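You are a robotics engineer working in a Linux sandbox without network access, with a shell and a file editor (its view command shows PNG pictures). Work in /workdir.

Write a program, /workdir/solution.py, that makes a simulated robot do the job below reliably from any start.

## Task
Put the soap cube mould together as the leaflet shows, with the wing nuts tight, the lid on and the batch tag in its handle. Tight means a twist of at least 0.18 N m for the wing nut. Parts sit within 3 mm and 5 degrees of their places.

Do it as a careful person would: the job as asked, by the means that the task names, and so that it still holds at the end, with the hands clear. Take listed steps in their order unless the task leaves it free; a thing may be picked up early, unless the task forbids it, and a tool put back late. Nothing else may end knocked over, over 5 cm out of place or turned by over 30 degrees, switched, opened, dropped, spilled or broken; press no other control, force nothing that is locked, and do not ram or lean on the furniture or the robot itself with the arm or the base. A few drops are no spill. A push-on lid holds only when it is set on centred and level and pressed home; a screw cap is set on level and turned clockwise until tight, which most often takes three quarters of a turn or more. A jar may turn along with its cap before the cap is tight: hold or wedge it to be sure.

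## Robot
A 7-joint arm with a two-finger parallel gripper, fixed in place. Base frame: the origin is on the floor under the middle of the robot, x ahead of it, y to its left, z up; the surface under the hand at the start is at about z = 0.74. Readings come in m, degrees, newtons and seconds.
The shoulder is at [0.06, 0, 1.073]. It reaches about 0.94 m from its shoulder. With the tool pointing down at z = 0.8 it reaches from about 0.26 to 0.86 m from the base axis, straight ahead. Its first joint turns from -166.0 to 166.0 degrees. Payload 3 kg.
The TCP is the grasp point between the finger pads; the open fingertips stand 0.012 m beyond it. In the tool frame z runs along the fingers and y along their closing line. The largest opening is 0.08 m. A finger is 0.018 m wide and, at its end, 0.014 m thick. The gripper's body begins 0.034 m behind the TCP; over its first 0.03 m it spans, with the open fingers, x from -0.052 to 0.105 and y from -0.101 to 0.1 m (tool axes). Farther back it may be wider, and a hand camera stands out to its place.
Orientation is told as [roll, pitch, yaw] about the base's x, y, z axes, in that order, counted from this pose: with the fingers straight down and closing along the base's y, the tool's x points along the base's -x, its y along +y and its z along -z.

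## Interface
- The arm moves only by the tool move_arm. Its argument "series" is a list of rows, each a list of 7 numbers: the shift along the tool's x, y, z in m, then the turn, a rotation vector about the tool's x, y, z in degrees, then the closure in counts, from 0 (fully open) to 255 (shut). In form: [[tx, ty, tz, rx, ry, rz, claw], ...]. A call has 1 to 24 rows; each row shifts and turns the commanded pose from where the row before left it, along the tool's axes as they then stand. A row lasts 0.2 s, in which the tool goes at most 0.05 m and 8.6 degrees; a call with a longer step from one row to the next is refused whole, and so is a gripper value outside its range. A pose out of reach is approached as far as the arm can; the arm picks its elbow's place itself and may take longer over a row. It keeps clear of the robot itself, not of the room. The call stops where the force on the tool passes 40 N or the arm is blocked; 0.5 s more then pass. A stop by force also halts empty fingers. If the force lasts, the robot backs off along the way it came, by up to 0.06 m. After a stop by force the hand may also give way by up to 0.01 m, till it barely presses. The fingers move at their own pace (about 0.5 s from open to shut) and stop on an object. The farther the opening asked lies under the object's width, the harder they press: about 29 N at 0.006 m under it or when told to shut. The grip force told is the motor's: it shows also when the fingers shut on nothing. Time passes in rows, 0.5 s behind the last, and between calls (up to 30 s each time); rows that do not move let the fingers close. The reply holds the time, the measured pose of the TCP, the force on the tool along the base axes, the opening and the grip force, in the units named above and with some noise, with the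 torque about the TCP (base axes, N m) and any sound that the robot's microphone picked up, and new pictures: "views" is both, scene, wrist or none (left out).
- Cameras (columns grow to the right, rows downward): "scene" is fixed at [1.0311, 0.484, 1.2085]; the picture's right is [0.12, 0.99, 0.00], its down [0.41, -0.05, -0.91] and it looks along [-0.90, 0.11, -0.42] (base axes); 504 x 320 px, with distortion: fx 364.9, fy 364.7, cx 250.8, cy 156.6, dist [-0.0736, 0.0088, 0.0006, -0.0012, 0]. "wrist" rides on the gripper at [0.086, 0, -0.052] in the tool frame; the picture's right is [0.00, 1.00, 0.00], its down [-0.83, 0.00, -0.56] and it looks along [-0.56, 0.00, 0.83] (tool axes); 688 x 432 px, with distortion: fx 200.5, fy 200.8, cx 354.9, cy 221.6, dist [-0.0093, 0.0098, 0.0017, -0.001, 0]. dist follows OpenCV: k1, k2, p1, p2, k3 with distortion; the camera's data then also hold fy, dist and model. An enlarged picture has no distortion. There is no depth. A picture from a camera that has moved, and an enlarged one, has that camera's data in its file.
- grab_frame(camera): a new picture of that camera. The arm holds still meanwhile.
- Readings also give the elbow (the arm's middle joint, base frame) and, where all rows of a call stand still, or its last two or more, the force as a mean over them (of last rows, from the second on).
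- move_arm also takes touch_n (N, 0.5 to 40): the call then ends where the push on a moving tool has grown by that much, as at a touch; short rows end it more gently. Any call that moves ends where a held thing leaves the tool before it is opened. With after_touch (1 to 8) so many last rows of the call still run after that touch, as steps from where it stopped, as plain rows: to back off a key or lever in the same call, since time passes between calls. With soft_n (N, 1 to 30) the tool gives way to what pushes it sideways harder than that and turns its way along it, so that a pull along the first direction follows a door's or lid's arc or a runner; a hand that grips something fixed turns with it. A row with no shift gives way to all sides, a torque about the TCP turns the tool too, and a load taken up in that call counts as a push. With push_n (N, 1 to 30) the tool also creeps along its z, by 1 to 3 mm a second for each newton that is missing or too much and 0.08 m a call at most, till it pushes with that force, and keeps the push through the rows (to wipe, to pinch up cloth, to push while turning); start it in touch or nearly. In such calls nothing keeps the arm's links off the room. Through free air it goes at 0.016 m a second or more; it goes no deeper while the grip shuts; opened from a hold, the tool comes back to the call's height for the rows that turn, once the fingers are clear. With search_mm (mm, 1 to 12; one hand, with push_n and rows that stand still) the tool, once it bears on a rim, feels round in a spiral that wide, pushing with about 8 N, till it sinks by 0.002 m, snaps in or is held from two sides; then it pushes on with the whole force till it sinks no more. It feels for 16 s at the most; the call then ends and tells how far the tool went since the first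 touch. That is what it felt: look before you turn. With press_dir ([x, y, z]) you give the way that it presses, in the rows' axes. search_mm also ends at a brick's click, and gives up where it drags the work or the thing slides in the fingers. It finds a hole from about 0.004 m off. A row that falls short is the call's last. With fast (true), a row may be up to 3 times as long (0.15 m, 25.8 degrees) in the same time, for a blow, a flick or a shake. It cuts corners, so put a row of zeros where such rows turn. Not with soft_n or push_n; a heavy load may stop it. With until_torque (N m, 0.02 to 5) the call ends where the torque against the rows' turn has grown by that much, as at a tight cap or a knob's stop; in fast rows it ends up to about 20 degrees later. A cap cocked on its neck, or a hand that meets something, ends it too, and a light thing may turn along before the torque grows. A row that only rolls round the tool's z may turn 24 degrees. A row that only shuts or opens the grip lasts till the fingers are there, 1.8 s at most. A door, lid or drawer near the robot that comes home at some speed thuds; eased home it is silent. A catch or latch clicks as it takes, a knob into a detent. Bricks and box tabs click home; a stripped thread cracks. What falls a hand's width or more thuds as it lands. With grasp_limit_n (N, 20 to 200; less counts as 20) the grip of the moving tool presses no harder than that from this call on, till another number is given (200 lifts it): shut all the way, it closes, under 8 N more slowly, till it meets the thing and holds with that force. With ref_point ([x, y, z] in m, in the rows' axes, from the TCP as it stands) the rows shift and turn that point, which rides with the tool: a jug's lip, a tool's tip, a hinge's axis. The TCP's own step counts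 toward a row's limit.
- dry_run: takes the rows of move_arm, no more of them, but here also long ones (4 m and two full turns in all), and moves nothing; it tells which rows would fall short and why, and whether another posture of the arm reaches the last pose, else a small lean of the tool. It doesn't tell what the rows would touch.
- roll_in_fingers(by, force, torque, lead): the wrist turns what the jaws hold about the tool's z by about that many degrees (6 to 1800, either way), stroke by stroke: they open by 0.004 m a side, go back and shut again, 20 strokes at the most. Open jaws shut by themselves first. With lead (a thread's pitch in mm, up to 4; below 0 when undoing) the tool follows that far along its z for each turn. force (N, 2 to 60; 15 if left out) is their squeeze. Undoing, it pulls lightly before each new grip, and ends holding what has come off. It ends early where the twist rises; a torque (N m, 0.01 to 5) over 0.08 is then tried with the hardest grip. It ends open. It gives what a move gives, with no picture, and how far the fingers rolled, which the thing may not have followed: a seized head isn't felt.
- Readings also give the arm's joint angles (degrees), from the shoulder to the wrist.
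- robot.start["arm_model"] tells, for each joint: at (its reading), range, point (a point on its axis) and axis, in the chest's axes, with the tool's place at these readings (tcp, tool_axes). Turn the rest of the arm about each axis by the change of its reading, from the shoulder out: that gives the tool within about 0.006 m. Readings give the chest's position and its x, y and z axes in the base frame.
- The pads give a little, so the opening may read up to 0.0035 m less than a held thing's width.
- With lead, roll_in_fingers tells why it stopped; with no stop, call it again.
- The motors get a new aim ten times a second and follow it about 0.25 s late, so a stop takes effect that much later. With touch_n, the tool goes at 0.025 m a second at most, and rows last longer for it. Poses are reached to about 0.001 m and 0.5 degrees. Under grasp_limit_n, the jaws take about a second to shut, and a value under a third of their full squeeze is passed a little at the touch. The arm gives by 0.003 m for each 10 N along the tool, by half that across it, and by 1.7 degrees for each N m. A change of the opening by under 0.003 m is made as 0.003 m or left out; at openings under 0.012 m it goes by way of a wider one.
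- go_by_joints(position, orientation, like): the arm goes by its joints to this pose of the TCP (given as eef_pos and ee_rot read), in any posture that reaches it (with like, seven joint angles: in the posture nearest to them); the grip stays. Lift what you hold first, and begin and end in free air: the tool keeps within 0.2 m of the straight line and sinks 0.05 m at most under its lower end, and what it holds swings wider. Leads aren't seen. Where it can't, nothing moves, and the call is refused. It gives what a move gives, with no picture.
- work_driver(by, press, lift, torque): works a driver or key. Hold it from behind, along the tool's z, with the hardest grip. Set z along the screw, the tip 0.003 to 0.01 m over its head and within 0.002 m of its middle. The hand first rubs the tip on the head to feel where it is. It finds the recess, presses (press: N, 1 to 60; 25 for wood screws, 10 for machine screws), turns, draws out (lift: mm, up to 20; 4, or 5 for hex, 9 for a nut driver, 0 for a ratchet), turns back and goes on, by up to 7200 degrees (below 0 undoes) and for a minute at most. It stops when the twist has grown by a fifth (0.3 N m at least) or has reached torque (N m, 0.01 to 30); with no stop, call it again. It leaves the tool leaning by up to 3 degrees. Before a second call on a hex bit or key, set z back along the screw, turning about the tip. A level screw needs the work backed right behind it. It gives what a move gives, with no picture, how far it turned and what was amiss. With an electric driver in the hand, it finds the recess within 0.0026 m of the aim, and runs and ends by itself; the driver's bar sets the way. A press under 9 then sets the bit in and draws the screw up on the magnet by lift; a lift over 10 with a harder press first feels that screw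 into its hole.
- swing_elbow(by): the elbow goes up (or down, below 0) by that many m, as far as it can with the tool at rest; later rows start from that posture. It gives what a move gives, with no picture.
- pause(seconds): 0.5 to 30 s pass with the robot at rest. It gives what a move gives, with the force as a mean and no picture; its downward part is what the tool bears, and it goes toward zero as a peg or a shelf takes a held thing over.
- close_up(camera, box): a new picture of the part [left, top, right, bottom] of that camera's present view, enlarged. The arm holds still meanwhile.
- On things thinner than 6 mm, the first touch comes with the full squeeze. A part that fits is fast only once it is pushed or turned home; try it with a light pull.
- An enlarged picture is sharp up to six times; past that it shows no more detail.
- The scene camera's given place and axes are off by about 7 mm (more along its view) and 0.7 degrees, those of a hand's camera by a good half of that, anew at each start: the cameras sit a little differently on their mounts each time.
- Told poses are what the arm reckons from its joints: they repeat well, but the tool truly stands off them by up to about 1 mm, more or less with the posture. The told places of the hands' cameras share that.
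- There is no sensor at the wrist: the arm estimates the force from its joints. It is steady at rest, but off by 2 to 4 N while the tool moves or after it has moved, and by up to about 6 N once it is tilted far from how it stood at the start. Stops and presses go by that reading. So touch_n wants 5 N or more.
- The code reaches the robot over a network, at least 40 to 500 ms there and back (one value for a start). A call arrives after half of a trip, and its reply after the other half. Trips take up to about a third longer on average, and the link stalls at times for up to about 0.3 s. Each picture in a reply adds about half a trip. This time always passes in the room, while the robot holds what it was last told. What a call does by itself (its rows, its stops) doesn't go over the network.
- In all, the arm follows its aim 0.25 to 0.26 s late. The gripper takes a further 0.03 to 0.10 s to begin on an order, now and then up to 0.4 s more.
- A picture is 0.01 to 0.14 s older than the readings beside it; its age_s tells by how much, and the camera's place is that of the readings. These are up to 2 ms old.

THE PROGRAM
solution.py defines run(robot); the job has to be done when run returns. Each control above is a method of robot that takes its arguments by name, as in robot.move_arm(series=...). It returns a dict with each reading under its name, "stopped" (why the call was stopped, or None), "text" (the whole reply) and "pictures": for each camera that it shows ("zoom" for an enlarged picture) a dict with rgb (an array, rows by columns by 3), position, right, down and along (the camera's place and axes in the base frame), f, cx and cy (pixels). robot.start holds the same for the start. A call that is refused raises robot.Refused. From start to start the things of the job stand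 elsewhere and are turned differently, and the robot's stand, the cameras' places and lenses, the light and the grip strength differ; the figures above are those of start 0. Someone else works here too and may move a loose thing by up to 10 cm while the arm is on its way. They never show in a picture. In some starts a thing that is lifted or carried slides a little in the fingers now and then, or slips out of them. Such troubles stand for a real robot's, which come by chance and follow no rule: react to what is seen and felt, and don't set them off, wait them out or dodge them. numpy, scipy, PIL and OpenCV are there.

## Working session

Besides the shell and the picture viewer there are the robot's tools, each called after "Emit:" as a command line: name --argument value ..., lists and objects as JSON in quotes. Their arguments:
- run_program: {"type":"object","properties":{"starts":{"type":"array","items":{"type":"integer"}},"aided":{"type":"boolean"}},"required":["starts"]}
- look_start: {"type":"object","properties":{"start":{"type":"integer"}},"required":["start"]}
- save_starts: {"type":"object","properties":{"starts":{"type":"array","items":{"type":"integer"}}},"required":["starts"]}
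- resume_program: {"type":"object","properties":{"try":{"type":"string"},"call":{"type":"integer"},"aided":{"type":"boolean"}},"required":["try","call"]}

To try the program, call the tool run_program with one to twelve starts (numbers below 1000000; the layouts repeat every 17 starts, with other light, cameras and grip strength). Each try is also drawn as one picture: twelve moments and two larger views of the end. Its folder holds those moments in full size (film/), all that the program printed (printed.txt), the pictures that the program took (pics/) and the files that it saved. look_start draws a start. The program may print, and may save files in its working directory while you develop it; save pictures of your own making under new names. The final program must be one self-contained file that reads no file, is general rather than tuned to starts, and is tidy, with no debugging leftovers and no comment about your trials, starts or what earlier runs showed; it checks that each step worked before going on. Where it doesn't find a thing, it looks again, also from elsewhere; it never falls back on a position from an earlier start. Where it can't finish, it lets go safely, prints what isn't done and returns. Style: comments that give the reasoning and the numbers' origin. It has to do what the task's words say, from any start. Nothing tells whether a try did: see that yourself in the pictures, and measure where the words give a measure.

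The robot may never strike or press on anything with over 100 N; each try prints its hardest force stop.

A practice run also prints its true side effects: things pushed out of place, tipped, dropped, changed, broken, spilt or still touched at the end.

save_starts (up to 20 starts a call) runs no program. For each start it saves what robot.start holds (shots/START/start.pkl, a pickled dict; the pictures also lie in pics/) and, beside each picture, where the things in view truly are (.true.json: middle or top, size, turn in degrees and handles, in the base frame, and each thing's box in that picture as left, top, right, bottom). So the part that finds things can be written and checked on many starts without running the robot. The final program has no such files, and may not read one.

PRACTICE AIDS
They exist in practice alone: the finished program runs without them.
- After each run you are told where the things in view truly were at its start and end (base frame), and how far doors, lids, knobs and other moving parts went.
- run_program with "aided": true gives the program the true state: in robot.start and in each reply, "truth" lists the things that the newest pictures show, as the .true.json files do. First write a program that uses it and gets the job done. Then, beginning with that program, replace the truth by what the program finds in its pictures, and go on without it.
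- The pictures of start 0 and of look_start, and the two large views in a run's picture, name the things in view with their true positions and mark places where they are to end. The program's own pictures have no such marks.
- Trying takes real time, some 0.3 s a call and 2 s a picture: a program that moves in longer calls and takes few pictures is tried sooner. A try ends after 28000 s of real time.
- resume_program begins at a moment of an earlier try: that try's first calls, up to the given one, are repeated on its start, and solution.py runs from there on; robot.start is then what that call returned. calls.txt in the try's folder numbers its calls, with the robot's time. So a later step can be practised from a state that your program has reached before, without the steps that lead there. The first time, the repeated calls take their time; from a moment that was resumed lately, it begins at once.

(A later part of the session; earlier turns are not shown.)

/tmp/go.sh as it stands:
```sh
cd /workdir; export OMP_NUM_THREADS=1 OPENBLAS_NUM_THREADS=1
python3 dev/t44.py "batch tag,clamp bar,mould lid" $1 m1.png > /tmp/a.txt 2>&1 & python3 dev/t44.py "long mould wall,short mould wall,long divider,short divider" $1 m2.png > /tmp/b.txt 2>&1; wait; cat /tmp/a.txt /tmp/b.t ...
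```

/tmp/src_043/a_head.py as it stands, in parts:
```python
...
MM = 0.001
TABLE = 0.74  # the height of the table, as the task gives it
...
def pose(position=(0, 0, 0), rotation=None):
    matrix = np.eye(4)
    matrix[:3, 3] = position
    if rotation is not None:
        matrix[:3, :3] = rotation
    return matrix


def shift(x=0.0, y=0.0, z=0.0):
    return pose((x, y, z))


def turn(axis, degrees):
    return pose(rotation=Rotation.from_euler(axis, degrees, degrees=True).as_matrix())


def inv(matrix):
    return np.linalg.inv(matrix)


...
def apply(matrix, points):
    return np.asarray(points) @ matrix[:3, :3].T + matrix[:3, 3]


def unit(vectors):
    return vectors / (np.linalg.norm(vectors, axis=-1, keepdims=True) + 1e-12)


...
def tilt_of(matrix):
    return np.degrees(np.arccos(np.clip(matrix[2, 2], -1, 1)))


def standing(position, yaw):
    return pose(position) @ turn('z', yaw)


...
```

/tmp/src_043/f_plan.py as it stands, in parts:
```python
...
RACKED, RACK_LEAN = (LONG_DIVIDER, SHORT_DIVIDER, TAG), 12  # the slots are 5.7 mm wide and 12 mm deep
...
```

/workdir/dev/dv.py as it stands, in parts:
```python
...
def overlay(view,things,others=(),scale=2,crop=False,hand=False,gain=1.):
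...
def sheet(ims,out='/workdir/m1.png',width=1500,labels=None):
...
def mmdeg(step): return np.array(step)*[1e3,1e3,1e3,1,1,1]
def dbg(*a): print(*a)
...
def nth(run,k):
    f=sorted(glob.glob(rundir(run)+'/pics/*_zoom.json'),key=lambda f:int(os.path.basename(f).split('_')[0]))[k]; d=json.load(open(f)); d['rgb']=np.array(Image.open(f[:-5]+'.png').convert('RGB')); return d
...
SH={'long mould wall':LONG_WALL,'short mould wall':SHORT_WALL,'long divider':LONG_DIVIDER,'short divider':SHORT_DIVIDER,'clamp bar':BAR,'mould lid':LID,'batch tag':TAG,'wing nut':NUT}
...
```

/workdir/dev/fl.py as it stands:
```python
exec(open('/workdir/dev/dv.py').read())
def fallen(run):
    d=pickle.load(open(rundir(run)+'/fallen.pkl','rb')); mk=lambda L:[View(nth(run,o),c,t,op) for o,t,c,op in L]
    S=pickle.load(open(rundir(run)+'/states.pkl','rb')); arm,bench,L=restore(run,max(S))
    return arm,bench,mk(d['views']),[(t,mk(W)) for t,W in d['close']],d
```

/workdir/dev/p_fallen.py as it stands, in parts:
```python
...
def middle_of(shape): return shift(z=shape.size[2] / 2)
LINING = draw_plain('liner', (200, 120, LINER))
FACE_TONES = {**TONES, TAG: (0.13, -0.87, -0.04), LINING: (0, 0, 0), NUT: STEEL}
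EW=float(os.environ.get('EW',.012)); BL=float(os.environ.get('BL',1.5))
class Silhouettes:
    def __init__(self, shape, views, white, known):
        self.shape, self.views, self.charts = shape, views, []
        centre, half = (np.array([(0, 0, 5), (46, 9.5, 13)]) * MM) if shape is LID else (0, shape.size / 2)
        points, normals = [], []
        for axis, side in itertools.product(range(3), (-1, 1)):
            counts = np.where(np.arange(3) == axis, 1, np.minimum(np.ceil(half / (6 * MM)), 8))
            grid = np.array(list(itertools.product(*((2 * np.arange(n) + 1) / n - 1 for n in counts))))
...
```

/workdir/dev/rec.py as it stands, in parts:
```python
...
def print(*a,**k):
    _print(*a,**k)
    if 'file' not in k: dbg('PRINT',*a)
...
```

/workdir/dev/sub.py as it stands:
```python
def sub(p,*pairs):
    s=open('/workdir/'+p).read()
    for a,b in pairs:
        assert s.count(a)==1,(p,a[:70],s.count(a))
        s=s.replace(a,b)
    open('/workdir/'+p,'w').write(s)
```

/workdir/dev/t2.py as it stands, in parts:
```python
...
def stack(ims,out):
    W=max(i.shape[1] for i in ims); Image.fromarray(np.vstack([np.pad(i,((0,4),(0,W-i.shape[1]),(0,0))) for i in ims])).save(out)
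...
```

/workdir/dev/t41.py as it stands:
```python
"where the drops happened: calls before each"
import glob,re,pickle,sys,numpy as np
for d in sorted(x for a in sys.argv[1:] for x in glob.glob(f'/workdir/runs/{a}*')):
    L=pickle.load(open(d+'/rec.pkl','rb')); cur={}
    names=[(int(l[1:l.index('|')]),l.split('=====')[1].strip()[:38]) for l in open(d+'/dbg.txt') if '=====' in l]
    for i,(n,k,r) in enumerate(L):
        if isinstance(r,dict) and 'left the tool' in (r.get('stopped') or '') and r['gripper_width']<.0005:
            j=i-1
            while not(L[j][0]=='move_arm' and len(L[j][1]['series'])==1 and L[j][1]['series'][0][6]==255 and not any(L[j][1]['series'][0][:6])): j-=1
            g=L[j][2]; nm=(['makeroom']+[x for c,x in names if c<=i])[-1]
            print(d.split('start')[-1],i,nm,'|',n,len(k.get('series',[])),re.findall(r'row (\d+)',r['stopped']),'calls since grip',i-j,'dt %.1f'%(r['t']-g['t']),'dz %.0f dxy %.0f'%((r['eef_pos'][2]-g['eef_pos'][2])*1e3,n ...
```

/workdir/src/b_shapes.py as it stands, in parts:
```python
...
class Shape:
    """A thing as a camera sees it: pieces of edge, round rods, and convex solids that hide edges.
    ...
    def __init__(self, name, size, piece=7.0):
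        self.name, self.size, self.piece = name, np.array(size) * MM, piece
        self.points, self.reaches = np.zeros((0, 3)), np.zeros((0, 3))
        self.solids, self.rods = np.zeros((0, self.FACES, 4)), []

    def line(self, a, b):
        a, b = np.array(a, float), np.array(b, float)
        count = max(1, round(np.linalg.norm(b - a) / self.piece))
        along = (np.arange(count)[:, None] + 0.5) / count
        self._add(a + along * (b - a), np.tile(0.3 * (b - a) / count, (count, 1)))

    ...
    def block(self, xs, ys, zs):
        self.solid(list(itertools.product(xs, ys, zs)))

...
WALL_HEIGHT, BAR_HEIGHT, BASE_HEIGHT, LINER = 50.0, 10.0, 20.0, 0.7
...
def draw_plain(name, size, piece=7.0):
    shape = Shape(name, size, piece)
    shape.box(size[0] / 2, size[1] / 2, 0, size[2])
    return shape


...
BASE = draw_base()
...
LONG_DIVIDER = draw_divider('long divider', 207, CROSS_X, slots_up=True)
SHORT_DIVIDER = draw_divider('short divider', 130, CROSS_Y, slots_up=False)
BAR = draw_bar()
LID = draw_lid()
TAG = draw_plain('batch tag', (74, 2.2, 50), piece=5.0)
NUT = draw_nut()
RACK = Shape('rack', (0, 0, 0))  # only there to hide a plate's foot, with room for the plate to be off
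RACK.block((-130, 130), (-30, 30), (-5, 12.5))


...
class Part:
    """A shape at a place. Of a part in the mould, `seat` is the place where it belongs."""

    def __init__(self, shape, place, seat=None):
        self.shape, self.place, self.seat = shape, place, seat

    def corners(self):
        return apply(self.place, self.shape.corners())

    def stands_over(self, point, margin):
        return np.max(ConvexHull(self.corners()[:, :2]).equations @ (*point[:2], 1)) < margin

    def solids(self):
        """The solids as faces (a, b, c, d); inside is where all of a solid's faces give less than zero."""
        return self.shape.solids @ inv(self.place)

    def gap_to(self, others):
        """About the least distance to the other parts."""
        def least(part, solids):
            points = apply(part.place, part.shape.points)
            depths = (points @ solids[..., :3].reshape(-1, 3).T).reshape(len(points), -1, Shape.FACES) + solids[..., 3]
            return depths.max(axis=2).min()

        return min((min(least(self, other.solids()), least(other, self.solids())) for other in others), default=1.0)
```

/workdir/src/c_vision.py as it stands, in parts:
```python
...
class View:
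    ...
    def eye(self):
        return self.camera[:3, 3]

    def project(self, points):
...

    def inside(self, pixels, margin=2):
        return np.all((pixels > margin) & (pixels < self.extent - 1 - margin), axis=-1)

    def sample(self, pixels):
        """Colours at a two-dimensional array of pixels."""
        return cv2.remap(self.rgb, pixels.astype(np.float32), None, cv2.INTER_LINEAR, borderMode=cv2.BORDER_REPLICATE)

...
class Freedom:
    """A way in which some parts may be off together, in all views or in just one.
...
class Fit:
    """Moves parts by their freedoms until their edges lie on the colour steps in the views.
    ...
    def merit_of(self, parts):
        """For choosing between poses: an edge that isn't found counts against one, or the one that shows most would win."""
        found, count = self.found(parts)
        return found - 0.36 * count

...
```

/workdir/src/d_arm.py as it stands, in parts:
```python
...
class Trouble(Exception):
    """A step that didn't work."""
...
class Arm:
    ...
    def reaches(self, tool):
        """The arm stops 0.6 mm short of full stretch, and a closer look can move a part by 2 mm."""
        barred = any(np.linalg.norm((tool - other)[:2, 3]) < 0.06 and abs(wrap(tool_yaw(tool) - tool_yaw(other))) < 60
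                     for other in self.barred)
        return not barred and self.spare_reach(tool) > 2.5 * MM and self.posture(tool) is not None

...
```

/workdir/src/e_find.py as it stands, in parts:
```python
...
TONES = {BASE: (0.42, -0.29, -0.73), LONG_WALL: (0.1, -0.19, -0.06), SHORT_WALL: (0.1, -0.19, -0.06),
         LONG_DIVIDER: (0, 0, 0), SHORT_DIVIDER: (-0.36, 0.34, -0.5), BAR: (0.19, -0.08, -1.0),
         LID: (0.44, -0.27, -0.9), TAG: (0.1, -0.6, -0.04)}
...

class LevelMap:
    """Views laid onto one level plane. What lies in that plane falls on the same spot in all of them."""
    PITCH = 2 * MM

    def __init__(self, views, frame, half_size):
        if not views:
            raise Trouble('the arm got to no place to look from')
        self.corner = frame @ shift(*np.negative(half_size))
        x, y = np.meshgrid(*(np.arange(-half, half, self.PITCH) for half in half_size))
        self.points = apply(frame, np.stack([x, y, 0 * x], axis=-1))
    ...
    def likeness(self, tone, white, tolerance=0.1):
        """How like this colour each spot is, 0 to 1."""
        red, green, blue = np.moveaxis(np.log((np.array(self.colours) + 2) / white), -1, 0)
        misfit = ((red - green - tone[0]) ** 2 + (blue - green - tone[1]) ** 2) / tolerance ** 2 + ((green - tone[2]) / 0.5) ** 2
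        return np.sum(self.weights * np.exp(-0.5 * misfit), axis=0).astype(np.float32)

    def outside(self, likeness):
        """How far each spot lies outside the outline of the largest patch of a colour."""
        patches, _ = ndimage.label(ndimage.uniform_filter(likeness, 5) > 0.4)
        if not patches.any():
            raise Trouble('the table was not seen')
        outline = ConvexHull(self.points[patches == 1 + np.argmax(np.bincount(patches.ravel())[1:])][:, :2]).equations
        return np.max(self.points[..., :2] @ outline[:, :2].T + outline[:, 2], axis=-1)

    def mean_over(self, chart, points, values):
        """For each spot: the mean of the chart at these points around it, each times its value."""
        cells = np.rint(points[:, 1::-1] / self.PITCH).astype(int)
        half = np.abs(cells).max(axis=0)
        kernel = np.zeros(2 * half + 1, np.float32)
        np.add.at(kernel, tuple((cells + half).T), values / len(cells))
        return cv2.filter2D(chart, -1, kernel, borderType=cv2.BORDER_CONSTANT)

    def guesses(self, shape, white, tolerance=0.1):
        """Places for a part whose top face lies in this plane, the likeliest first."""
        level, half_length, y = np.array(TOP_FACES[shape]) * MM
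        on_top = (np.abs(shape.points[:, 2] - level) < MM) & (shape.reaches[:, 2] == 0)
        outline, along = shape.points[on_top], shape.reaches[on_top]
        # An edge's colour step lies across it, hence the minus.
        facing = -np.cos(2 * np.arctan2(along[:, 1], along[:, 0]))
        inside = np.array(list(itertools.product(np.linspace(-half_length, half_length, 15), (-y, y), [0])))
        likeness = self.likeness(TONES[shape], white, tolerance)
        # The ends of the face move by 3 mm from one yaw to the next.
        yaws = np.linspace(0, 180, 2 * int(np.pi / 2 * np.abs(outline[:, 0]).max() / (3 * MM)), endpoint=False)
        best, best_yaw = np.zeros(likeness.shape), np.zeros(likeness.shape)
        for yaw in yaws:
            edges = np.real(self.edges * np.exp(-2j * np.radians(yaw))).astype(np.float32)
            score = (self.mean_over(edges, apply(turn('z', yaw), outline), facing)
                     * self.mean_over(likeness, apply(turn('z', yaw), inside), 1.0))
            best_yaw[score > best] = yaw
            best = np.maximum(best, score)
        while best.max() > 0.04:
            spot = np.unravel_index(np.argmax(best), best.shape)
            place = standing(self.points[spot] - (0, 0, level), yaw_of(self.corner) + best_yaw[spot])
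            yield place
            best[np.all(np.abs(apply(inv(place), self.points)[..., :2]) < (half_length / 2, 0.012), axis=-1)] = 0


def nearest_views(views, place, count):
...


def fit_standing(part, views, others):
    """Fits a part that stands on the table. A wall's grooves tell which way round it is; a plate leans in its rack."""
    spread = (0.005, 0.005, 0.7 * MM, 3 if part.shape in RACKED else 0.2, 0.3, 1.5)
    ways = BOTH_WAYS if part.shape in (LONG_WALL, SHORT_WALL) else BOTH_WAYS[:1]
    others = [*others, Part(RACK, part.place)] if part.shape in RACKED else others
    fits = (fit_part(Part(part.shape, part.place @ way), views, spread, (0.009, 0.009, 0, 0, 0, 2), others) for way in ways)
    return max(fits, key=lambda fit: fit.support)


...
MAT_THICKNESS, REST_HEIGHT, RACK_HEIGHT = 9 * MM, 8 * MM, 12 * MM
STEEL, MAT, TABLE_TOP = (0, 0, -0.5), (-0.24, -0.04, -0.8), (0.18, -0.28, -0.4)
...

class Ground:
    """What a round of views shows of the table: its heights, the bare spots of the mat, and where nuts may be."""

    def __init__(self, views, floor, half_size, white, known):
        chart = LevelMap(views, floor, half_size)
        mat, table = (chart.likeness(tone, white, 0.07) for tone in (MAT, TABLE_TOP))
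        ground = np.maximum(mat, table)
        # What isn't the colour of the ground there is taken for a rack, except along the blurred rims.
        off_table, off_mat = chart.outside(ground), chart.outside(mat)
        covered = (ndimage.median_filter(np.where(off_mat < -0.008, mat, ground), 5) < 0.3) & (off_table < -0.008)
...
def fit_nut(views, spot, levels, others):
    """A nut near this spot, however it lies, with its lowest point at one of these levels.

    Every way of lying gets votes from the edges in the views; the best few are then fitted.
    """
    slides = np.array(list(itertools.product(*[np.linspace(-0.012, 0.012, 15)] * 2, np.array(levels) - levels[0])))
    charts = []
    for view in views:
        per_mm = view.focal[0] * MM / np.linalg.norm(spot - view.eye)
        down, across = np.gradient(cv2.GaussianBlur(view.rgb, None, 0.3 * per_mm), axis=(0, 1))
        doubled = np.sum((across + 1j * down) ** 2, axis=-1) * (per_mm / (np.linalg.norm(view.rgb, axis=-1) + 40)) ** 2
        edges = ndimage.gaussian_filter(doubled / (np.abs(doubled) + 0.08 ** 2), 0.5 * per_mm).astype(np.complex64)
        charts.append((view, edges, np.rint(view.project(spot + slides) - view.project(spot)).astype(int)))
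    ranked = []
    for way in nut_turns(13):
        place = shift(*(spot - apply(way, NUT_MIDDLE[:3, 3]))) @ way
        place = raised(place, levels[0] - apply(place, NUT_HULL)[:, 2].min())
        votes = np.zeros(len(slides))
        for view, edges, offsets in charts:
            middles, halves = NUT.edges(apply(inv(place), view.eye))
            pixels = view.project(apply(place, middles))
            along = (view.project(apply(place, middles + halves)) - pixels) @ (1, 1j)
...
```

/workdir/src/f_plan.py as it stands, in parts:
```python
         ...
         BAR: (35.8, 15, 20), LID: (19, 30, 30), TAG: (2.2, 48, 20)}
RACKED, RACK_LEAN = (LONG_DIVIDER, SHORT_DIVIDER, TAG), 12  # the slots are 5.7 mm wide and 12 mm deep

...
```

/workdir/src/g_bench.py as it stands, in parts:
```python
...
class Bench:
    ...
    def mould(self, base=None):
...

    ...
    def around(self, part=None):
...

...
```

```bash
cd /workdir && python3 dev/t41.py 051 2>&1 | cut -c1-200 | head -30; python3 dev/t41.py 043 2>&1 | cut -c1-200 | head -30; cat dev/rec.py dev/x_boot.py
```

```text
85 332 clamp bar grasp 0 0 0 yaw 0 way 0.0 t  | move_arm 4 ['4'] calls since grip 1 dt 1.3 dz 25 dxy 1 F 34.1
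85 388 clamp bar grasp 0 0 0 yaw -1 way 180.0 | move_arm 5 ['1'] calls since grip 2 dt 1.9 dz 27 dxy 0 F 33.9
85 449 clamp bar grasp 0 0 0 yaw -1 way 180.0 | go_by_joints 0 [] calls since grip 3 dt 8.9 dz 179 dxy 201 F 33.7
87 151 short wall grasp -27 -4 0 yaw 88 way 0 | move_arm 5 ['4'] calls since grip 2 dt 3.0 dz 124 dxy 1 F 36.0
87 454 clamp bar grasp 0 0 0 yaw -2 way 0.0 t | move_arm 6 ['6'] calls since grip 2 dt 3.4 dz 172 dxy 0 F 35.9
88 693 nut [-0.12  0.07] pitch 0.0 yaws 355.1 | move_arm 6 ['6'] calls since grip 2 dt 3.4 dz 184 dxy 0 F 24.5
91 90 long wall grasp 0 0 0 yaw 171 way 0.0  | move_arm 5 ['5'] calls since grip 2 dt 3.0 dz 156 dxy 0 F 21.0
91 226 long divider grasp -64 -12 4 yaw 179 w | move_arm 5 ['5'] calls since grip 2 dt 3.2 dz 159 dxy 2 F 21.9
92 367 clamp bar grasp 0 0 0 yaw -2 way 180.0 | go_by_joints 0 [] calls since grip 3 dt 10.4 dz 167 dxy 237 F 29.1
93 126 short wall grasp 0 0 0 yaw 90 way 0.0  | move_arm 5 ['5'] calls since grip 2 dt 3.1 dz 155 dxy 0 F 36.4
93 1024 nut [-0.12  0.07] pitch 0.0 yaws 356.2 | move_arm 4 ['4'] calls since grip 1 dt 1.3 dz 24 dxy 1 F 36.8
94 176 long divider grasp 0 0 0 yaw -45 way 0 | move_arm 5 ['5'] calls since grip 2 dt 2.8 dz 157 dxy 1 F 40.3
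94 815 nut [ 0.12 -0.07] pitch 0.0 yaws 309.8 | move_arm 7 ['5'] calls since grip 4 dt 6.4 dz 84 dxy 106 F 40.3
95 208 long divider grasp -80 -16 12 yaw 177  | move_arm 5 ['1'] calls since grip 2 dt 2.6 dz 29 dxy 6 F 35.1
69 537 nut [-0.12 -0.07] pitch 0.0 yaws 352.4 | go_by_joints 0 [] calls since grip 3 dt 4.9 dz 178 dxy 54 F 44.3
69 642 nut [-0.12 -0.07] pitch 0.0 yaws 352.3 | go_by_joints 0 [] calls since grip 3 dt 5.3 dz 178 dxy 69 F 44.3
69 1028 lid grasp 0 0 0 yaw 172 way 180.0 t 18 | go_by_joints 0 [] calls since grip 11 dt 19.1 dz 186 dxy 300 F 44.4
73 1098 nut [-0.12  0.07] pitch 0.0 yaws 353.7 | go_by_joints 0 [] calls since grip 3 dt 6.4 dz 179 dxy 444 F 40.2
75 48 makeroom | move_arm 6 ['6'] calls since grip 2 dt 3.1 dz 177 dxy 1 F 21.5
75 79 makeroom | move_arm 4 ['4'] calls since grip 1 dt 1.5 dz 25 dxy 0 F 21.3
75 864 lid grasp -18 0 0 yaw 85 way 0.0 t 147 | move_arm 4 ['4'] calls since grip 1 dt 1.4 dz 26 dxy 1 F 21.1
81 535 nut [-0.12 -0.07] pitch 0.0 yaws 351.7 | move_arm 6 ['5'] calls since grip 2 dt 3.4 dz 130 dxy 0 F 38.8
84 462 nut [0.12 0.07] pitch 0.0 yaws 329.22  | go_by_joints 0 [] calls since grip 3 dt 6.7 dz 186 dxy 181 F 20.7
84 897 nut [-0.12  0.07] pitch 0.0 yaws 347.5 | move_arm 6 ['3'] calls since grip 2 dt 3.3 dz 95 dxy 2 F 20.8
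84 1083 nut [ 0.12 -0.07] pitch 0.0 yaws 324.9 | move_arm 7 ['4'] calls since grip 5 dt 11.9 dz 110 dxy 186 F 21.0

# ---- development recorder (not part of the final program)
import pickle as _pk, traceback as _tb, time as _tm
class Recorder:
    def __init__(s,robot):
        s.r=robot; s.Refused=robot.Refused; s.start=robot.start; s.log=[('start',{},s._strip(robot.start))]; s.n=0; s.fits=[]
    def _strip(s,rep):
        d=dict(rep); d['pictures']={k:{a:b for a,b in p.items() if a!='rgb'} for k,p in rep.get('pictures',{}).items()}; return d
    def __getattr__(s,name):
        def f(**k):
            try: rep=getattr(s.r,name)(**k)
            except s.r.Refused as e:
                s.log.append((name,k,{'refused':str(e)})); raise
            for p in rep.get('pictures',{}).values(): p['ordinal']=s.n; s.n+=1
            s.log.append((name,k,s._strip(rep))); return rep
        return f
    def save(s): _pk.dump(s.log,open('rec.pkl','wb')); _pk.dump(s.fits,open('fits.pkl','wb'))
_REC=None
def dbg(*a):
    np.set_printoptions(precision=2,suppress=True,linewidth=200)
    if a and a[0] is _QUIET: return
    with open('dbg.txt','a') as f: print(f'[{len(_REC.log)-1}|{len(_REC.fits)-1}]',*[round(float(x),2) if isinstance(x,(float,np.floating)) else x for x in a],file=f)
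_print=print
def print(*a,**k):
    _print(*a,**k)
    if 'file' not in k: dbg('PRINT',*a)
def mmdeg(step): return np.array(step)*[1e3,1e3,1e3,1,1,1]
_vi=View.__init__
def _v(self,picture,camera,tool=None,opening=0.): _vi(self,picture,camera,tool,opening); self.ordinal=picture.get('ordinal'); self._o=opening; self._t=tool
View.__init__=_v
_fi=Fit.__init__
def _f(self,views,freedoms,others=()):
    _fi(self,views,freedoms,others)
    nm=lambda L:[(t.shape.name,t.place.copy()) for t in L]
    _REC.fits.append(dict(parts=nm(self.parts),views=[(v.ordinal,v.camera.copy(),v._t,v._o) for v in views],others=nm(others),support=self.support,call=len(_REC.log)-1,
        freedoms=[([self.parts.index(p) for p in f.parts],f.spread,f.search,f.pivot,None if f.view is None else views.index(f.view),f.step) for f in freedoms]))
Fit.__init__=_f
_inner=run
def run(robot):
    global _REC
    _REC=Recorder(robot); t0=_tm.time()
    try: _inner(_REC)
    except Exception: print(_tb.format_exc()[-700:])
    finally: _REC.save(); print('real s',round(_tm.time()-t0),'cpu',round(_tm.process_time()))
def save_state(arm,bench,todo):
    _STATES[len(_REC.log)-1]=_pk.dumps(dict(mount=arm.mount,room=arm.room_camera,base=bench.base,white=bench.white,built=[(p.shape.name,p.place,p.seat) for p in bench.built],loose=[(p.shape.name,p.place) for p in bench.loose],left=len(todo),claw=arm.claw))
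    _pk.dump(_STATES,open('states.pkl','wb')); return _QUIET
_STATES={}; _QUIET=object()
def boot(robot):
    st=_pk.loads(EMB['start']); now=robot.start
    robot.start=st; 
    for p,sh in zip(('wrist','scene'),((432,688,3),(320,504,3))): st['pictures'][p]['rgb']=np.zeros(sh)
    arm=Arm(robot); arm._read(now); arm.aim=arm.tool
    d=_pk.loads(EMB['state']); arm.mount,arm.room_camera,arm.claw=d['mount'],d['room'],d['claw']
    S={s.name:s for s in (BASE,LONG_WALL,SHORT_WALL,LONG_DIVIDER,SHORT_DIVIDER,BAR,LID,TAG,NUT)}
    bench=Bench(arm); bench.base=d['base']; bench.mat=raised(d['base'],-.02); bench.white=d['white']; bench.built=[Part(S[n],p,s) for n,p,s in d['built']]; bench.loose=[Part(S[n],p) for n,p in d['loose'] if n!='wing nut']
    return arm,bench,[*WALLS_AND_DIVIDERS,*BARS,*NUTS,*LID_AND_TAG][-d['left']:]
def run(robot):
    arm,bench,todo=boot(robot)
    try: work(arm,bench,todo)
    except Trouble as e: print('Stopped',e,len(todo))
    let_go(arm)
```

```bash
cd /workdir && cat > /tmp/a.py <<'E'
exec(open('/workdir/dev/dv.py').read())
ims=[]
for run,k in (('051_start85',-1),('051_start85',-4),('051_start95',-2),('051_start91',-2)):
    ims.append(nth(run,k)['rgb'])
sheet(ims,width=1400)
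E
python3 /tmp/a.py; cat dev/t46.py | head -30
```

```text
exec(open('/workdir/dev/dv.py').read())
ims=[]
for s in list(range(85,97)):
    run=f'051_start{s}'; S=pickle.load(open(rundir(run)+'/states.pkl','rb')); k=min(S); arm,bench,L=restore(run,k)
    V=views_of(run,arm,L,0,k)[-5:]
    chart=LevelMap(V,bench.mat@FIELD_MIDDLE,FIELD); mat,table=(chart.likeness(t,bench.white,.07) for t in (MAT,TABLE_TOP))
    out=[]
    for like in (mat,np.maximum(mat,table)):
        P=apply(inv(bench.mat),chart.points[chart.outside(like)<0])[:,:2]
        (cx,cy),(w,h),a=cv2.minAreaRect((P*1e3).astype(np.float32)); 
        if w<h: w,h,a=h,w,a-90
        out.append('x %.0f..%.0f y %.0f..%.0f a %.1f'%(cx-w/2,cx+w/2,cy-h/2,cy+h/2,wrap(a,180)))
    print(s,*out,sep=' | ')
    if s in (85,94): ims.append(np.sum(chart.weights[...,None]*np.array(chart.colours),0)[::-1]*1.2); ims.append(np.clip(V[-1].rgb*1.2,0,255))
sheet([np.clip(i,0,255) for i in ims])
```

View /workdir/m1.png

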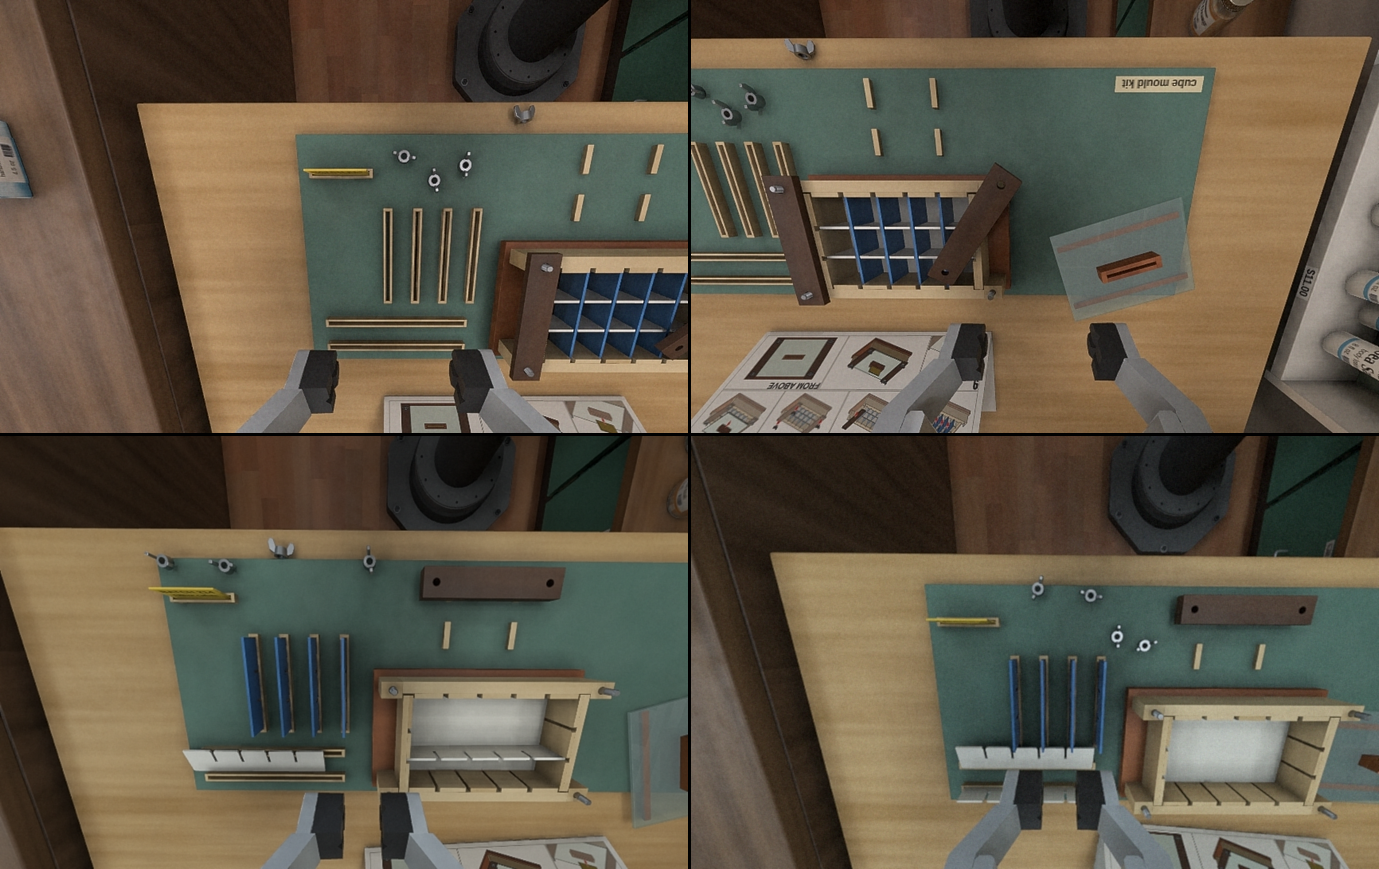

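```bash
cd /workdir && cp -r src src_051 && cat > /tmp/e.py <<'E'
exec(open('/workdir/dev/sub.py').read())
sub('src/b_shapes.py',
("""        self.solids, self.rods = np.zeros((0, self.FACES, 4)), []
""","""        self.solids, self.rods = np.zeros((0, self.FACES, 4)), []
        self.middle = shift(z=self.size[2] / 2)
        self.radii = np.sqrt(np.sum(self.size ** 2) - self.size ** 2) / 2  # of its corners, about each axis
"""),
('''    """A shape at a place. Of a part in the mould, `seat` is the place where it belongs."""

    def __init__(self, shape, place, seat=None):
        self.shape, self.place, self.seat = shape, place, seat
''','''    """A shape at a place. Of a part in the mould, `seat` is the place where it belongs. One that has `fallen`
    may lie any way; all others stand on their foot."""

    def __init__(self, shape, place, seat=None, fallen=False):
        self.shape, self.place, self.seat, self.fallen = shape, place, seat, fallen

    def middle(self):
        return (self.place @ self.shape.middle)[:3, 3]
'''),
("""RACK = Shape('rack', (0, 0, 0))  # only there to hide a plate's foot, with room for the plate to be off
RACK.block((-130, 130), (-30, 30), (-5, 12.5))
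""","""LINING = draw_plain('liner', (200, 120, LINER))
RACKS = {plate: draw_plain('rack', (plate.size[0] / MM + 10, 13, 12)) for plate in (LONG_DIVIDER, SHORT_DIVIDER, TAG)}
BAR_REST = draw_plain('rest', (8, 36, 8))  # one stands 40 mm to each side of a bar's middle
RACK_SCREEN = Shape('screen', (0, 0, 0))   # only there to hide a plate's foot, with room for the plate to be off
RACK_SCREEN.block((-130, 130), (-30, 30), (-5, 12.5))
# The table, from a point on its front edge. Only 180 mm of that edge are drawn.
TABLE_SLAB = Shape('table', (2600, 1400, 0))
TABLE_SLAB.block((-1300, 300), (0, 700), (-150, 0))
TABLE_SLAB.line((10, 0, 0), (190, 0, 0))
"""))
sub('src/c_vision.py',
('''    def inside(self, pixels, margin=2):''','''    def ground(self, pixels, level):
        """The points at this height that the pixels show (in a picture without distortion)."""
        flat = (pixels - self.centre) / self.focal
        rays = np.concatenate([flat, np.ones_like(flat[..., :1])], axis=-1) @ self.camera[:3, :3].T
        return self.eye + rays * ((level - self.eye[2]) / np.minimum(rays[..., 2], -0.1))[..., None]

    def per_mm(self, point):
        return self.focal[0] * MM / np.linalg.norm(point - self.eye)

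    def edge_chart(self, per_mm, blur):
        """The direction of the colour step at each pixel, doubled, so that it is the same from dark to light as from
        light to dark. A clear step counts as 1 however strong it is; then all is blurred by so many mm."""
        down, across = np.gradient(cv2.GaussianBlur(self.rgb, None, 0.3 * per_mm), axis=(0, 1))
        doubled = np.sum((across + 1j * down) ** 2, axis=-1) * (per_mm / (np.linalg.norm(self.rgb, axis=-1) + 40)) ** 2
        return ndimage.gaussian_filter(doubled / (np.abs(doubled) + 0.08 ** 2), blur * per_mm).astype(np.complex64)

    def inside(self, pixels, margin=2):'''))
sub('src/e_find.py',
('''class LevelMap:
''','''def likeness(colours, tone, white, tolerance, shade=0.5):
    """How like a tone each colour is, 0 to 1."""
    red, green, blue = np.moveaxis(np.log((np.array(colours) + 2) / white), -1, 0)
    misfit = ((red - green - tone[0]) ** 2 + (blue - green - tone[1]) ** 2) / tolerance ** 2 + ((green - tone[2]) / shade) ** 2
    return np.exp(-0.5 * misfit)


class LevelMap:
'''),
('''        """How like this colour each spot is, 0 to 1."""
        red, green, blue = np.moveaxis(np.log((np.array(self.colours) + 2) / white), -1, 0)
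        misfit = ((red - green - tone[0]) ** 2 + (blue - green - tone[1]) ** 2) / tolerance ** 2 + ((green - tone[2]) / 0.5) ** 2
        return np.sum(self.weights * np.exp(-0.5 * misfit), axis=0).astype(np.float32)

    def outside(self, likeness):
        """How far each spot lies outside the outline of the largest patch of a colour."""
        patches, _ = ndimage.label(ndimage.uniform_filter(likeness, 5) > 0.4)
        if not patches.any():
            raise Trouble('the table was not seen')
        outline = ConvexHull(self.points[patches == 1 + np.argmax(np.bincount(patches.ravel())[1:])][:, :2]).equations
''','''        return np.sum(self.weights * likeness(self.colours, tone, white, tolerance), axis=0).astype(np.float32)

    def largest_patch(self, chart):
        patches, _ = ndimage.label(ndimage.uniform_filter(chart, 5) > 0.4)
        if not patches.any():
            raise Trouble('the table was not seen')
        return self.points[patches == 1 + np.argmax(np.bincount(patches.ravel())[1:])]

    def outside(self, chart):
        """How far each spot lies outside the outline of the largest patch of a colour."""
        outline = ConvexHull(self.largest_patch(chart)[:, :2]).equations
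'''),
("""        likeness = self.likeness(TONES[shape], white, tolerance)
""","""        alike = self.likeness(TONES[shape], white, tolerance)
"""),
("np.zeros(likeness.shape), np.zeros(likeness.shape)","np.zeros(alike.shape), np.zeros(alike.shape)"),
("self.mean_over(likeness, apply","self.mean_over(alike, apply"),
("3 if part.shape in RACKED else","3 if part.shape in RACKS else"),
("Part(RACK, part.place)] if part.shape in RACKED else","Part(RACK_SCREEN, part.place)] if part.shape in RACKS else"),
("""    charts = []
    for view in views:
        per_mm = view.focal[0] * MM / np.linalg.norm(spot - view.eye)
        down, across = np.gradient(cv2.GaussianBlur(view.rgb, None, 0.3 * per_mm), axis=(0, 1))
        doubled = np.sum((across + 1j * down) ** 2, axis=-1) * (per_mm / (np.linalg.norm(view.rgb, axis=-1) + 40)) ** 2
        edges = ndimage.gaussian_filter(doubled / (np.abs(doubled) + 0.08 ** 2), 0.5 * per_mm).astype(np.complex64)
        charts.append((view, edges, np.rint(view.project(spot + slides) - view.project(spot)).astype(int)))
""","""    charts = [(view, view.edge_chart(view.per_mm(spot), 0.5), np.rint(view.project(spot + slides) - view.project(spot)).astype(int))
              for view in views]
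"""),
('''class Ground:
''','''def find_mat_and_table(views, floor, half_size, white):
    """The mat, which lies in this floor (a pose), and the table, from its front edge at the mat's right-hand end."""
    chart = LevelMap(views, floor, half_size)
    patch = apply(inv(floor), chart.largest_patch(chart.likeness(MAT, white, 0.07)))
    yaw = min(np.arange(-15, 15, 0.2), key=lambda yaw: np.prod(np.ptp(apply(turn('z', -yaw), patch)[:, :2], axis=0)))
    frame, patch = floor @ standing((0, 0, -MAT_THICKNESS), yaw), apply(turn('z', -yaw), patch)
    low, high = patch.min(axis=0), patch.max(axis=0)
    mat = Part(draw_plain('mat', np.r_[(high - low)[:2], MAT_THICKNESS] / MM, 25), frame @ shift(*(low + high)[:2] / 2))
    # The mat lies about 40 mm from the edge.
    table = Part(TABLE_SLAB, frame @ shift(high[0], low[1] - 0.04))
    edge = Freedom([table], (0, 0.03, 0, 0, 0, 2), (0, 0.035, 0, 0, 0, 3), table.place @ shift(0.1))
    fit = Fit(nearest_views(views, edge.pivot, 1), [edge])
    dbg('  mat', low[:2] * 1e3, high[:2] * 1e3, yaw, 'table edge', mmdeg(edge.step)[[1, 5]], fit.support)
    return mat, Part(TABLE_SLAB, fit.place)


class Ground:
'''))
open('src/e_lying.py','w').write('''

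# ------------------------------------------------------------------------- parts that have fallen

# The tag's face is a deeper yellow than its top edge.
FACE_TONES = {**TONES, TAG: (0.13, -0.87, -0.04), LINING: (0, 0, 0), NUT: STEEL}
HANDLE_MIDDLE, HANDLE_SIZE = np.array([(0, 0, 5), (92, 19, 26)]) * MM  # from the lid's middle


class Silhouettes:
    """Scores the ways that a part may lie, by how much of its colour it covers and by the edges on its outline.

    The part is taken for a plain box. Of the lid only the handle has a colour.
    """

    def __init__(self, shape, views, white, known):
        self.shape = shape
        centre, size = (HANDLE_MIDDLE, HANDLE_SIZE) if shape is LID else (0, shape.size)
        points, normals = [], []  # patches of the box's faces; a normal's length is its patch's area
        for axis, side in itertools.product(range(3), (-1, 1)):
            counts = np.where(np.arange(3) == axis, 1, np.minimum(np.ceil(size / 0.012), 8))
            grid = np.array(list(itertools.product(*((np.arange(count) + 0.5) / count - 0.5 for count in counts))))
            grid[:, axis] = side / 2
            points.append(centre + grid * size)
            normals.append(np.tile(np.eye(3)[axis] * side * np.prod(size) / size[axis] / len(grid), (len(grid), 1)))
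        drawing, every = (shape, 3) if shape is LID else (draw_plain('box', size / MM, 25), 1)
        self.points, self.normals, self.outline, self.reaches = (np.float32(each) for each in (
            np.concatenate(points), np.concatenate(normals), apply(inv(shape.middle), drawing.points)[::every], drawing.reaches[::every]))
        self.charts = [self._charts(view, white, known) for view in views]

    def _charts(self, view, white, known):
        """What each pixel gives for being covered, and for lying on the outline."""
        per_mm = view.per_mm(view.ground(view.extent / 2, TABLE + 0.03))
        tone = np.subtract(FACE_TONES[self.shape], (0, 0, 0.3))  # most faces get less light than the top
        alike = np.minimum(2 * likeness(cv2.GaussianBlur(view.rgb, None, 0.7), tone, white, 0.09, 0.6), 1).astype(np.float32)
        # The colour says little where a known part has it too, or in a patch that is wider than any part.
        explained = np.zeros_like(alike)
        for part in sorted(known, key=lambda part: part.corners()[:, 2].max() if part.shape is not BASE else 0):
            pixels = view.project(apply(part.place, BASE.points[BASE.points[:, 2] <= 0]) if part.shape is BASE else part.corners())
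            if np.abs(pixels).max() < 5 * view.extent[0]:
                same = np.linalg.norm(np.subtract(FACE_TONES[part.shape], tone)[:2]) < 0.1
                cv2.fillConvexPoly(explained, cv2.convexHull(np.rint(pixels).astype(np.int32)), int(same))
        explained = np.maximum(ndimage.maximum_filter(explained, int(4 * per_mm) + 1),
                               ndimage.grey_opening(ndimage.median_filter(alike, 3), int(65 * per_mm)))
        shows = view.shows(np.stack(np.meshgrid(*map(np.arange, view.extent)), axis=-1))
        cover = (alike * (1 - 0.85 * explained) - 0.5 * (1 - alike)) * shows
        return view, cv2.GaussianBlur(cover, None, 2.5 * per_mm) * shows, view.edge_chart(per_mm, 1.5) * shows

    def scores(self, middles, rotations):
        """In square metres of well coloured face; an edge is worth a strip of 6 mm."""
        rotations, middles = np.float32(rotations.as_matrix()).transpose(0, 2, 1), np.float32(middles[:, None])
        points, outline, total = self.points @ rotations + middles, self.outline @ rotations + middles, 0

        def read(chart, pixels):
            column, row = np.clip(np.rint(pixels), 0, np.subtract(chart.shape[::-1], 1)).astype(int).transpose(2, 0, 1)
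            return chart[row, column]

        for view, cover, edges in self.charts:
            areas = np.maximum(np.sum(self.normals @ rotations * unit(view.eye - middles), axis=-1), 0)
            pixels = view.project(outline)
            along = (view.project(outline + self.reaches @ rotations) - pixels) @ (1, 1j)
            agreement = np.real(-np.conj(along ** 2) / np.abs(along ** 2 + 1e-9) * read(edges, pixels))
            total += np.sum(read(cover, view.project(points)) * areas, axis=1) + 0.04 * agreement @ np.linalg.norm(self.reaches, axis=1)
        # Its lowest point lies between the table and the top of the mould.
        lowest = outline[..., 2].min(axis=1)
        return total / len(self.charts) - 0.1 * np.abs(lowest - np.clip(lowest, TABLE, TABLE + 0.085))

    def places(self):
        """Places that differ by 8 mm or more, the best first.

        6000 are strewn over the coloured pixels. The better ones then try random steps, which shrink from 12 mm to 1 mm.
        """
        random, middles = np.random.default_rng(0), []
        for view, cover, _ in self.charts:
            weights = np.maximum(cover.ravel().astype(float) - 0.1, 1e-9)
            rows, columns = np.unravel_index(random.choice(cover.size, 6000 // len(self.charts), p=weights / weights.sum()), cover.shape)
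            middles.extend(view.ground(np.c_[columns, rows], TABLE + random.uniform(0.005, 0.11, len(rows))))
        middles, count = np.array(middles), len(middles)
        rolls = random.normal(0, 15, count) if self.shape is LID else random.uniform(0, 180, count)
        rotations = Rotation.from_euler('ZYX', np.c_[random.uniform(0, 180, count), random.normal(0, 20, count), rolls], degrees=True)
        scores = self.scores(middles, rotations)
        for generation, reach in enumerate(np.geomspace(0.012, 0.001, 40)):
            count = max(40, int(300 * 0.85 ** generation))
            tries = 1200 // count
            parents = np.repeat(np.argsort(-scores)[:count], tries)
            steps = random.normal(0, reach, (len(parents), 6)) * (random.random((len(parents), 6)) < 0.5)
            steps[::tries] = 0
            middles = middles[parents] + rotations[parents].apply(steps[:, :3] * (1.5, 1, 1))
            rotations = rotations[parents] * Rotation.from_rotvec(steps[:, 3:] / self.shape.radii)
            scores = self.scores(middles, rotations)
            fittest = scores.reshape(count, tries).argmax(axis=1) + np.arange(count) * tries
            middles, rotations, scores = middles[fittest], rotations[fittest], scores[fittest]
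        found = []
        for index in np.argsort(-scores):
            place = pose(middles[index], rotations[index].as_matrix()) @ inv(self.shape.middle)
            corners = apply(place, self.shape.corners())
            if all(np.linalg.norm(corners[:, None] - other, axis=2).min(axis=1).max() > 0.008 for other in found):
                found.append(corners)
                yield place


def flips_of(shape, place, views):
    """The ways round that a part may have within one box. Grooves and slots tell them apart in a fit; the bar is
    alike on both sides, and the tag has its print in its upper half."""
    flips = [place @ shape.middle @ flip @ inv(shape.middle) for flip in (np.eye(4), *(turn(axis, 180) for axis in 'zxy'))]
    if shape is TAG:
        printed = np.array([[(x, 0, z) for x in range(-28, 29, 2) for z in range(28, 46, 2)]]) * MM
        return [min(flips, key=lambda flip: sum(view.sample(view.project(apply(flip, printed))).sum() for view in views))]
    return [max(flips, key=lambda flip: flip[2, 2])] if shape in (BAR, LID) else flips


def fit_fallen(shape, views, white, known):
    """The best fit of a part that lies any way in these views."""
    spread, fits = np.r_[np.full(3, 0.004), np.degrees(0.004 / shape.radii)], []
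    for box in itertools.islice(Silhouettes(shape, views, white, known).places(), 4):
        for place in flips_of(shape, box, views):
            for search in ((0.008, 0.003, 0.003, 0, 0, 0), None, None):
                fit = Fit(views, [Freedom([Part(shape, place)], spread, search, place @ shape.middle)], known)
                place = fit.place
            fits.append(fit)
    return max(fits, key=lambda fit: fit.merit_of(fit.parts))
''')
E
python3 /tmp/e.py; cat > dev/t44.py <<'E'
exec(open('/workdir/dev/fl.py').read())
ims=[];lab=[]
for run in sorted(glob.glob('/workdir/runs/049*')+glob.glob('/workdir/runs/050*')):
    run=os.path.basename(run); arm,bench,V,C,d=fallen(run); known=bench.around()+[Part(LINING,bench.base)]
    for t,W in C:
        if t['name'] not in sys.argv[1].split(',') or not W: continue
        c=np.array(t['centre']); sh=SH[t['name']]; t0=time.time()
        P=list(itertools.islice(Silhouettes(sh,V[:5],bench.white,known).places(),12))
        ds=[int(np.linalg.norm((p@sh.middle)[:2,3]-c[:2])*1e3) for p in P]
        f=fit_fallen(sh,W,bench.white,known); p=f.place@sh.middle
        print(run[4:],sh.name,'err',((p[:3,3]-c)*1e3).round(),'tilt %.0f/%d'%(tilt_of(p),t['tilt']),'sup %.2f %.0fs'%(f.support,time.time()-t0),'wide rank',next((i for i,x in enumerate(ds) if x<60),None),flush=True)
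        v=W[len(W)//2]; im=overlay(v,[Part(sh,f.place)],bench.around(),scale=1,gain=1.2)
        q=v.project(c); r=(sh.size[0]/2+.03)*v.focal[0]/np.linalg.norm(v.eye-c)
        ims.append(cv2.warpAffine(im,np.array([[148/r,0,148-q[0]*148/r],[0,148/r,130-q[1]*148/r]]),(296,260),flags=cv2.INTER_CUBIC)); lab.append(run[4:]+f" {t['tilt']}")
sheet(ims,labels=lab,out=sys.argv[3])
E
sed -i 's/RACKED, RACK_LEAN = (LONG_DIVIDER, SHORT_DIVIDER, TAG), 12 /RACK_LEAN = 12 /; s/in RACKED/in RACKS/' src/f_plan.py; time bash /tmp/go.sh close
```

```text
1 batch tag err [0. 1. 0.] tilt 89/90 sup 0.82 6s wide rank 0
10 batch tag err [-0. 0. 2.] tilt 90/90 sup 0.93 6s wide rank 0
11 batch tag err [ 1. 1. -1.] tilt 103/104 sup 0.88 6s wide rank 0
12 batch tag err [1. 1. 2.] tilt 90/90 sup 0.94 5s wide rank 0
13 batch tag err [-1. 1. 1.] tilt 172/7 sup 0.87 6s wide rank 5
15 batch tag err [-0. 0. 0.] tilt 90/90 sup 0.93 6s wide rank 0
3 batch tag err [-0. 2. 0.] tilt 176/180 sup 0.76 6s wide rank 1
5 batch tag err [ 2. -1. 1.] tilt 166/14 sup 0.93 6s wide rank 1
8 batch tag err [ 0. -0. 1.] tilt 90/90 sup 0.76 6s wide rank 1
10 clamp bar err [-0. 1. 2.] tilt 0/0 sup 0.82 5s wide rank 0
11 clamp bar err [ 1. 1. -1.] tilt 2/178 sup 0.82 5s wide rank 0
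12 clamp bar err [1. 1. 0.] tilt 42/42 sup 0.89 5s wide rank 0
13 clamp bar err [-1. 1. 1.] tilt 17/20 sup 0.61 5s wide rank 0
15 clamp bar err [-1. 0. -0.] tilt 1/0 sup 0.82 6s wide rank 0
3 clamp bar err [-1. 1. 0.] tilt 1/0 sup 0.86 5s wide rank 0
5 clamp bar err [ 1. -1. -3.] tilt 5/28 sup 0.58 6s wide rank 0
8 clamp bar err [1. 0. 1.] tilt 1/0 sup 0.80 6s wide rank 0
1 lid err [-0. 0. 1.] tilt 33/32 sup 0.72 13s wide rank 0
10 lid err [-0. 0. 1.] tilt 0/0 sup 0.72 11s wide rank 0
11 lid err [-0. 1. -1.] tilt 0/0 sup 0.70 11s wide rank 0
12 lid err [ 1. 0. -0.] tilt 5/5 sup 0.72 12s wide rank 0
13 lid err [-1. -0. 2.] tilt 37/37 sup 0.75 12s wide rank 0
15 lid err [-1. -1. -1.] tilt 0/0 sup 0.74 11s wide rank 0
3 lid err [-1. 0. -1.] tilt 19/19 sup 0.77 12s wide rank 0
5 lid err [1. 1. 1.] tilt 7/7 sup 0.72 12s wide rank 0
8 lid err [1. 0. 1.] tilt 1/1 sup 0.70 13s wide rank 0
1 long divider err [-0. -0. 1.] tilt 62/61 sup 0.83 8s wide rank 0
10 long divider err [-0. 0. 2.] tilt 91/90 sup 0.83 8s wide rank 0
2 long divider err [-0. 0. 2.] tilt 93/92 sup 0.72 8s wide rank 0
8 long divider err [ 87. 25. -33.] tilt 23/4 sup 0.53 8s wide rank None
1 long wall err [-0. -0. 1.] tilt 90/90 sup 0.92 9s wide rank 0
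2 long wall err [ 0. -0. 1.] tilt 0/0 sup 0.77 11s wide rank 0
11 short divider err [ 0. 2. -1.] tilt 79/79 sup 0.85 6s wide rank 0
12 short divider err [1. 1. 1.] tilt 8/7 sup 0.80 6s wide rank 0
15 short divider err [-42. 10. 7.] tilt 14/9 sup 0.66 7s wide rank 0
2 short divider err [-1. -0. 1.] tilt 90/90 sup 0.88 6s wide rank 0
2 short wall err [-1. 0. 0.] tilt 39/39 sup 0.88 7s wide rank 0
3 short wall err [-0. 0. 1.] tilt 26/26 sup 0.89 8s wide rank None
5 short wall err [ 2. -0. 2.] tilt 27/24 sup 0.59 8s wide rank None
real	3m29.671s
user	5m0.439s
sys	0m3.145s
```

```bash
cd /workdir && cat > /tmp/a.py <<'E'
exec(open('/workdir/dev/fl.py').read())
ims=[]
for run in sorted(glob.glob('/workdir/runs/049*')+glob.glob('/workdir/runs/050*')):
    run=os.path.basename(run); arm,bench,V,C,d=fallen(run)
    for t,W in C:
        if t['name']!='batch tag' or run[9:] not in ('13','5','3','1','8'): continue
        c=np.array(t['centre'])
        for v in W:
            q=v.project(c); r=.05*v.focal[0]/np.linalg.norm(v.eye-c)
            ims.append(cv2.warpAffine(np.clip(v.rgb*1.2,0,255),np.array([[75/r,0,75-q[0]*75/r],[0,75/r,75-q[1]*75/r]]),(150,150),flags=cv2.INTER_LINEAR))
sheet(ims,width=1400)
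E
python3 /tmp/a.py
```

```text
(no output)
```

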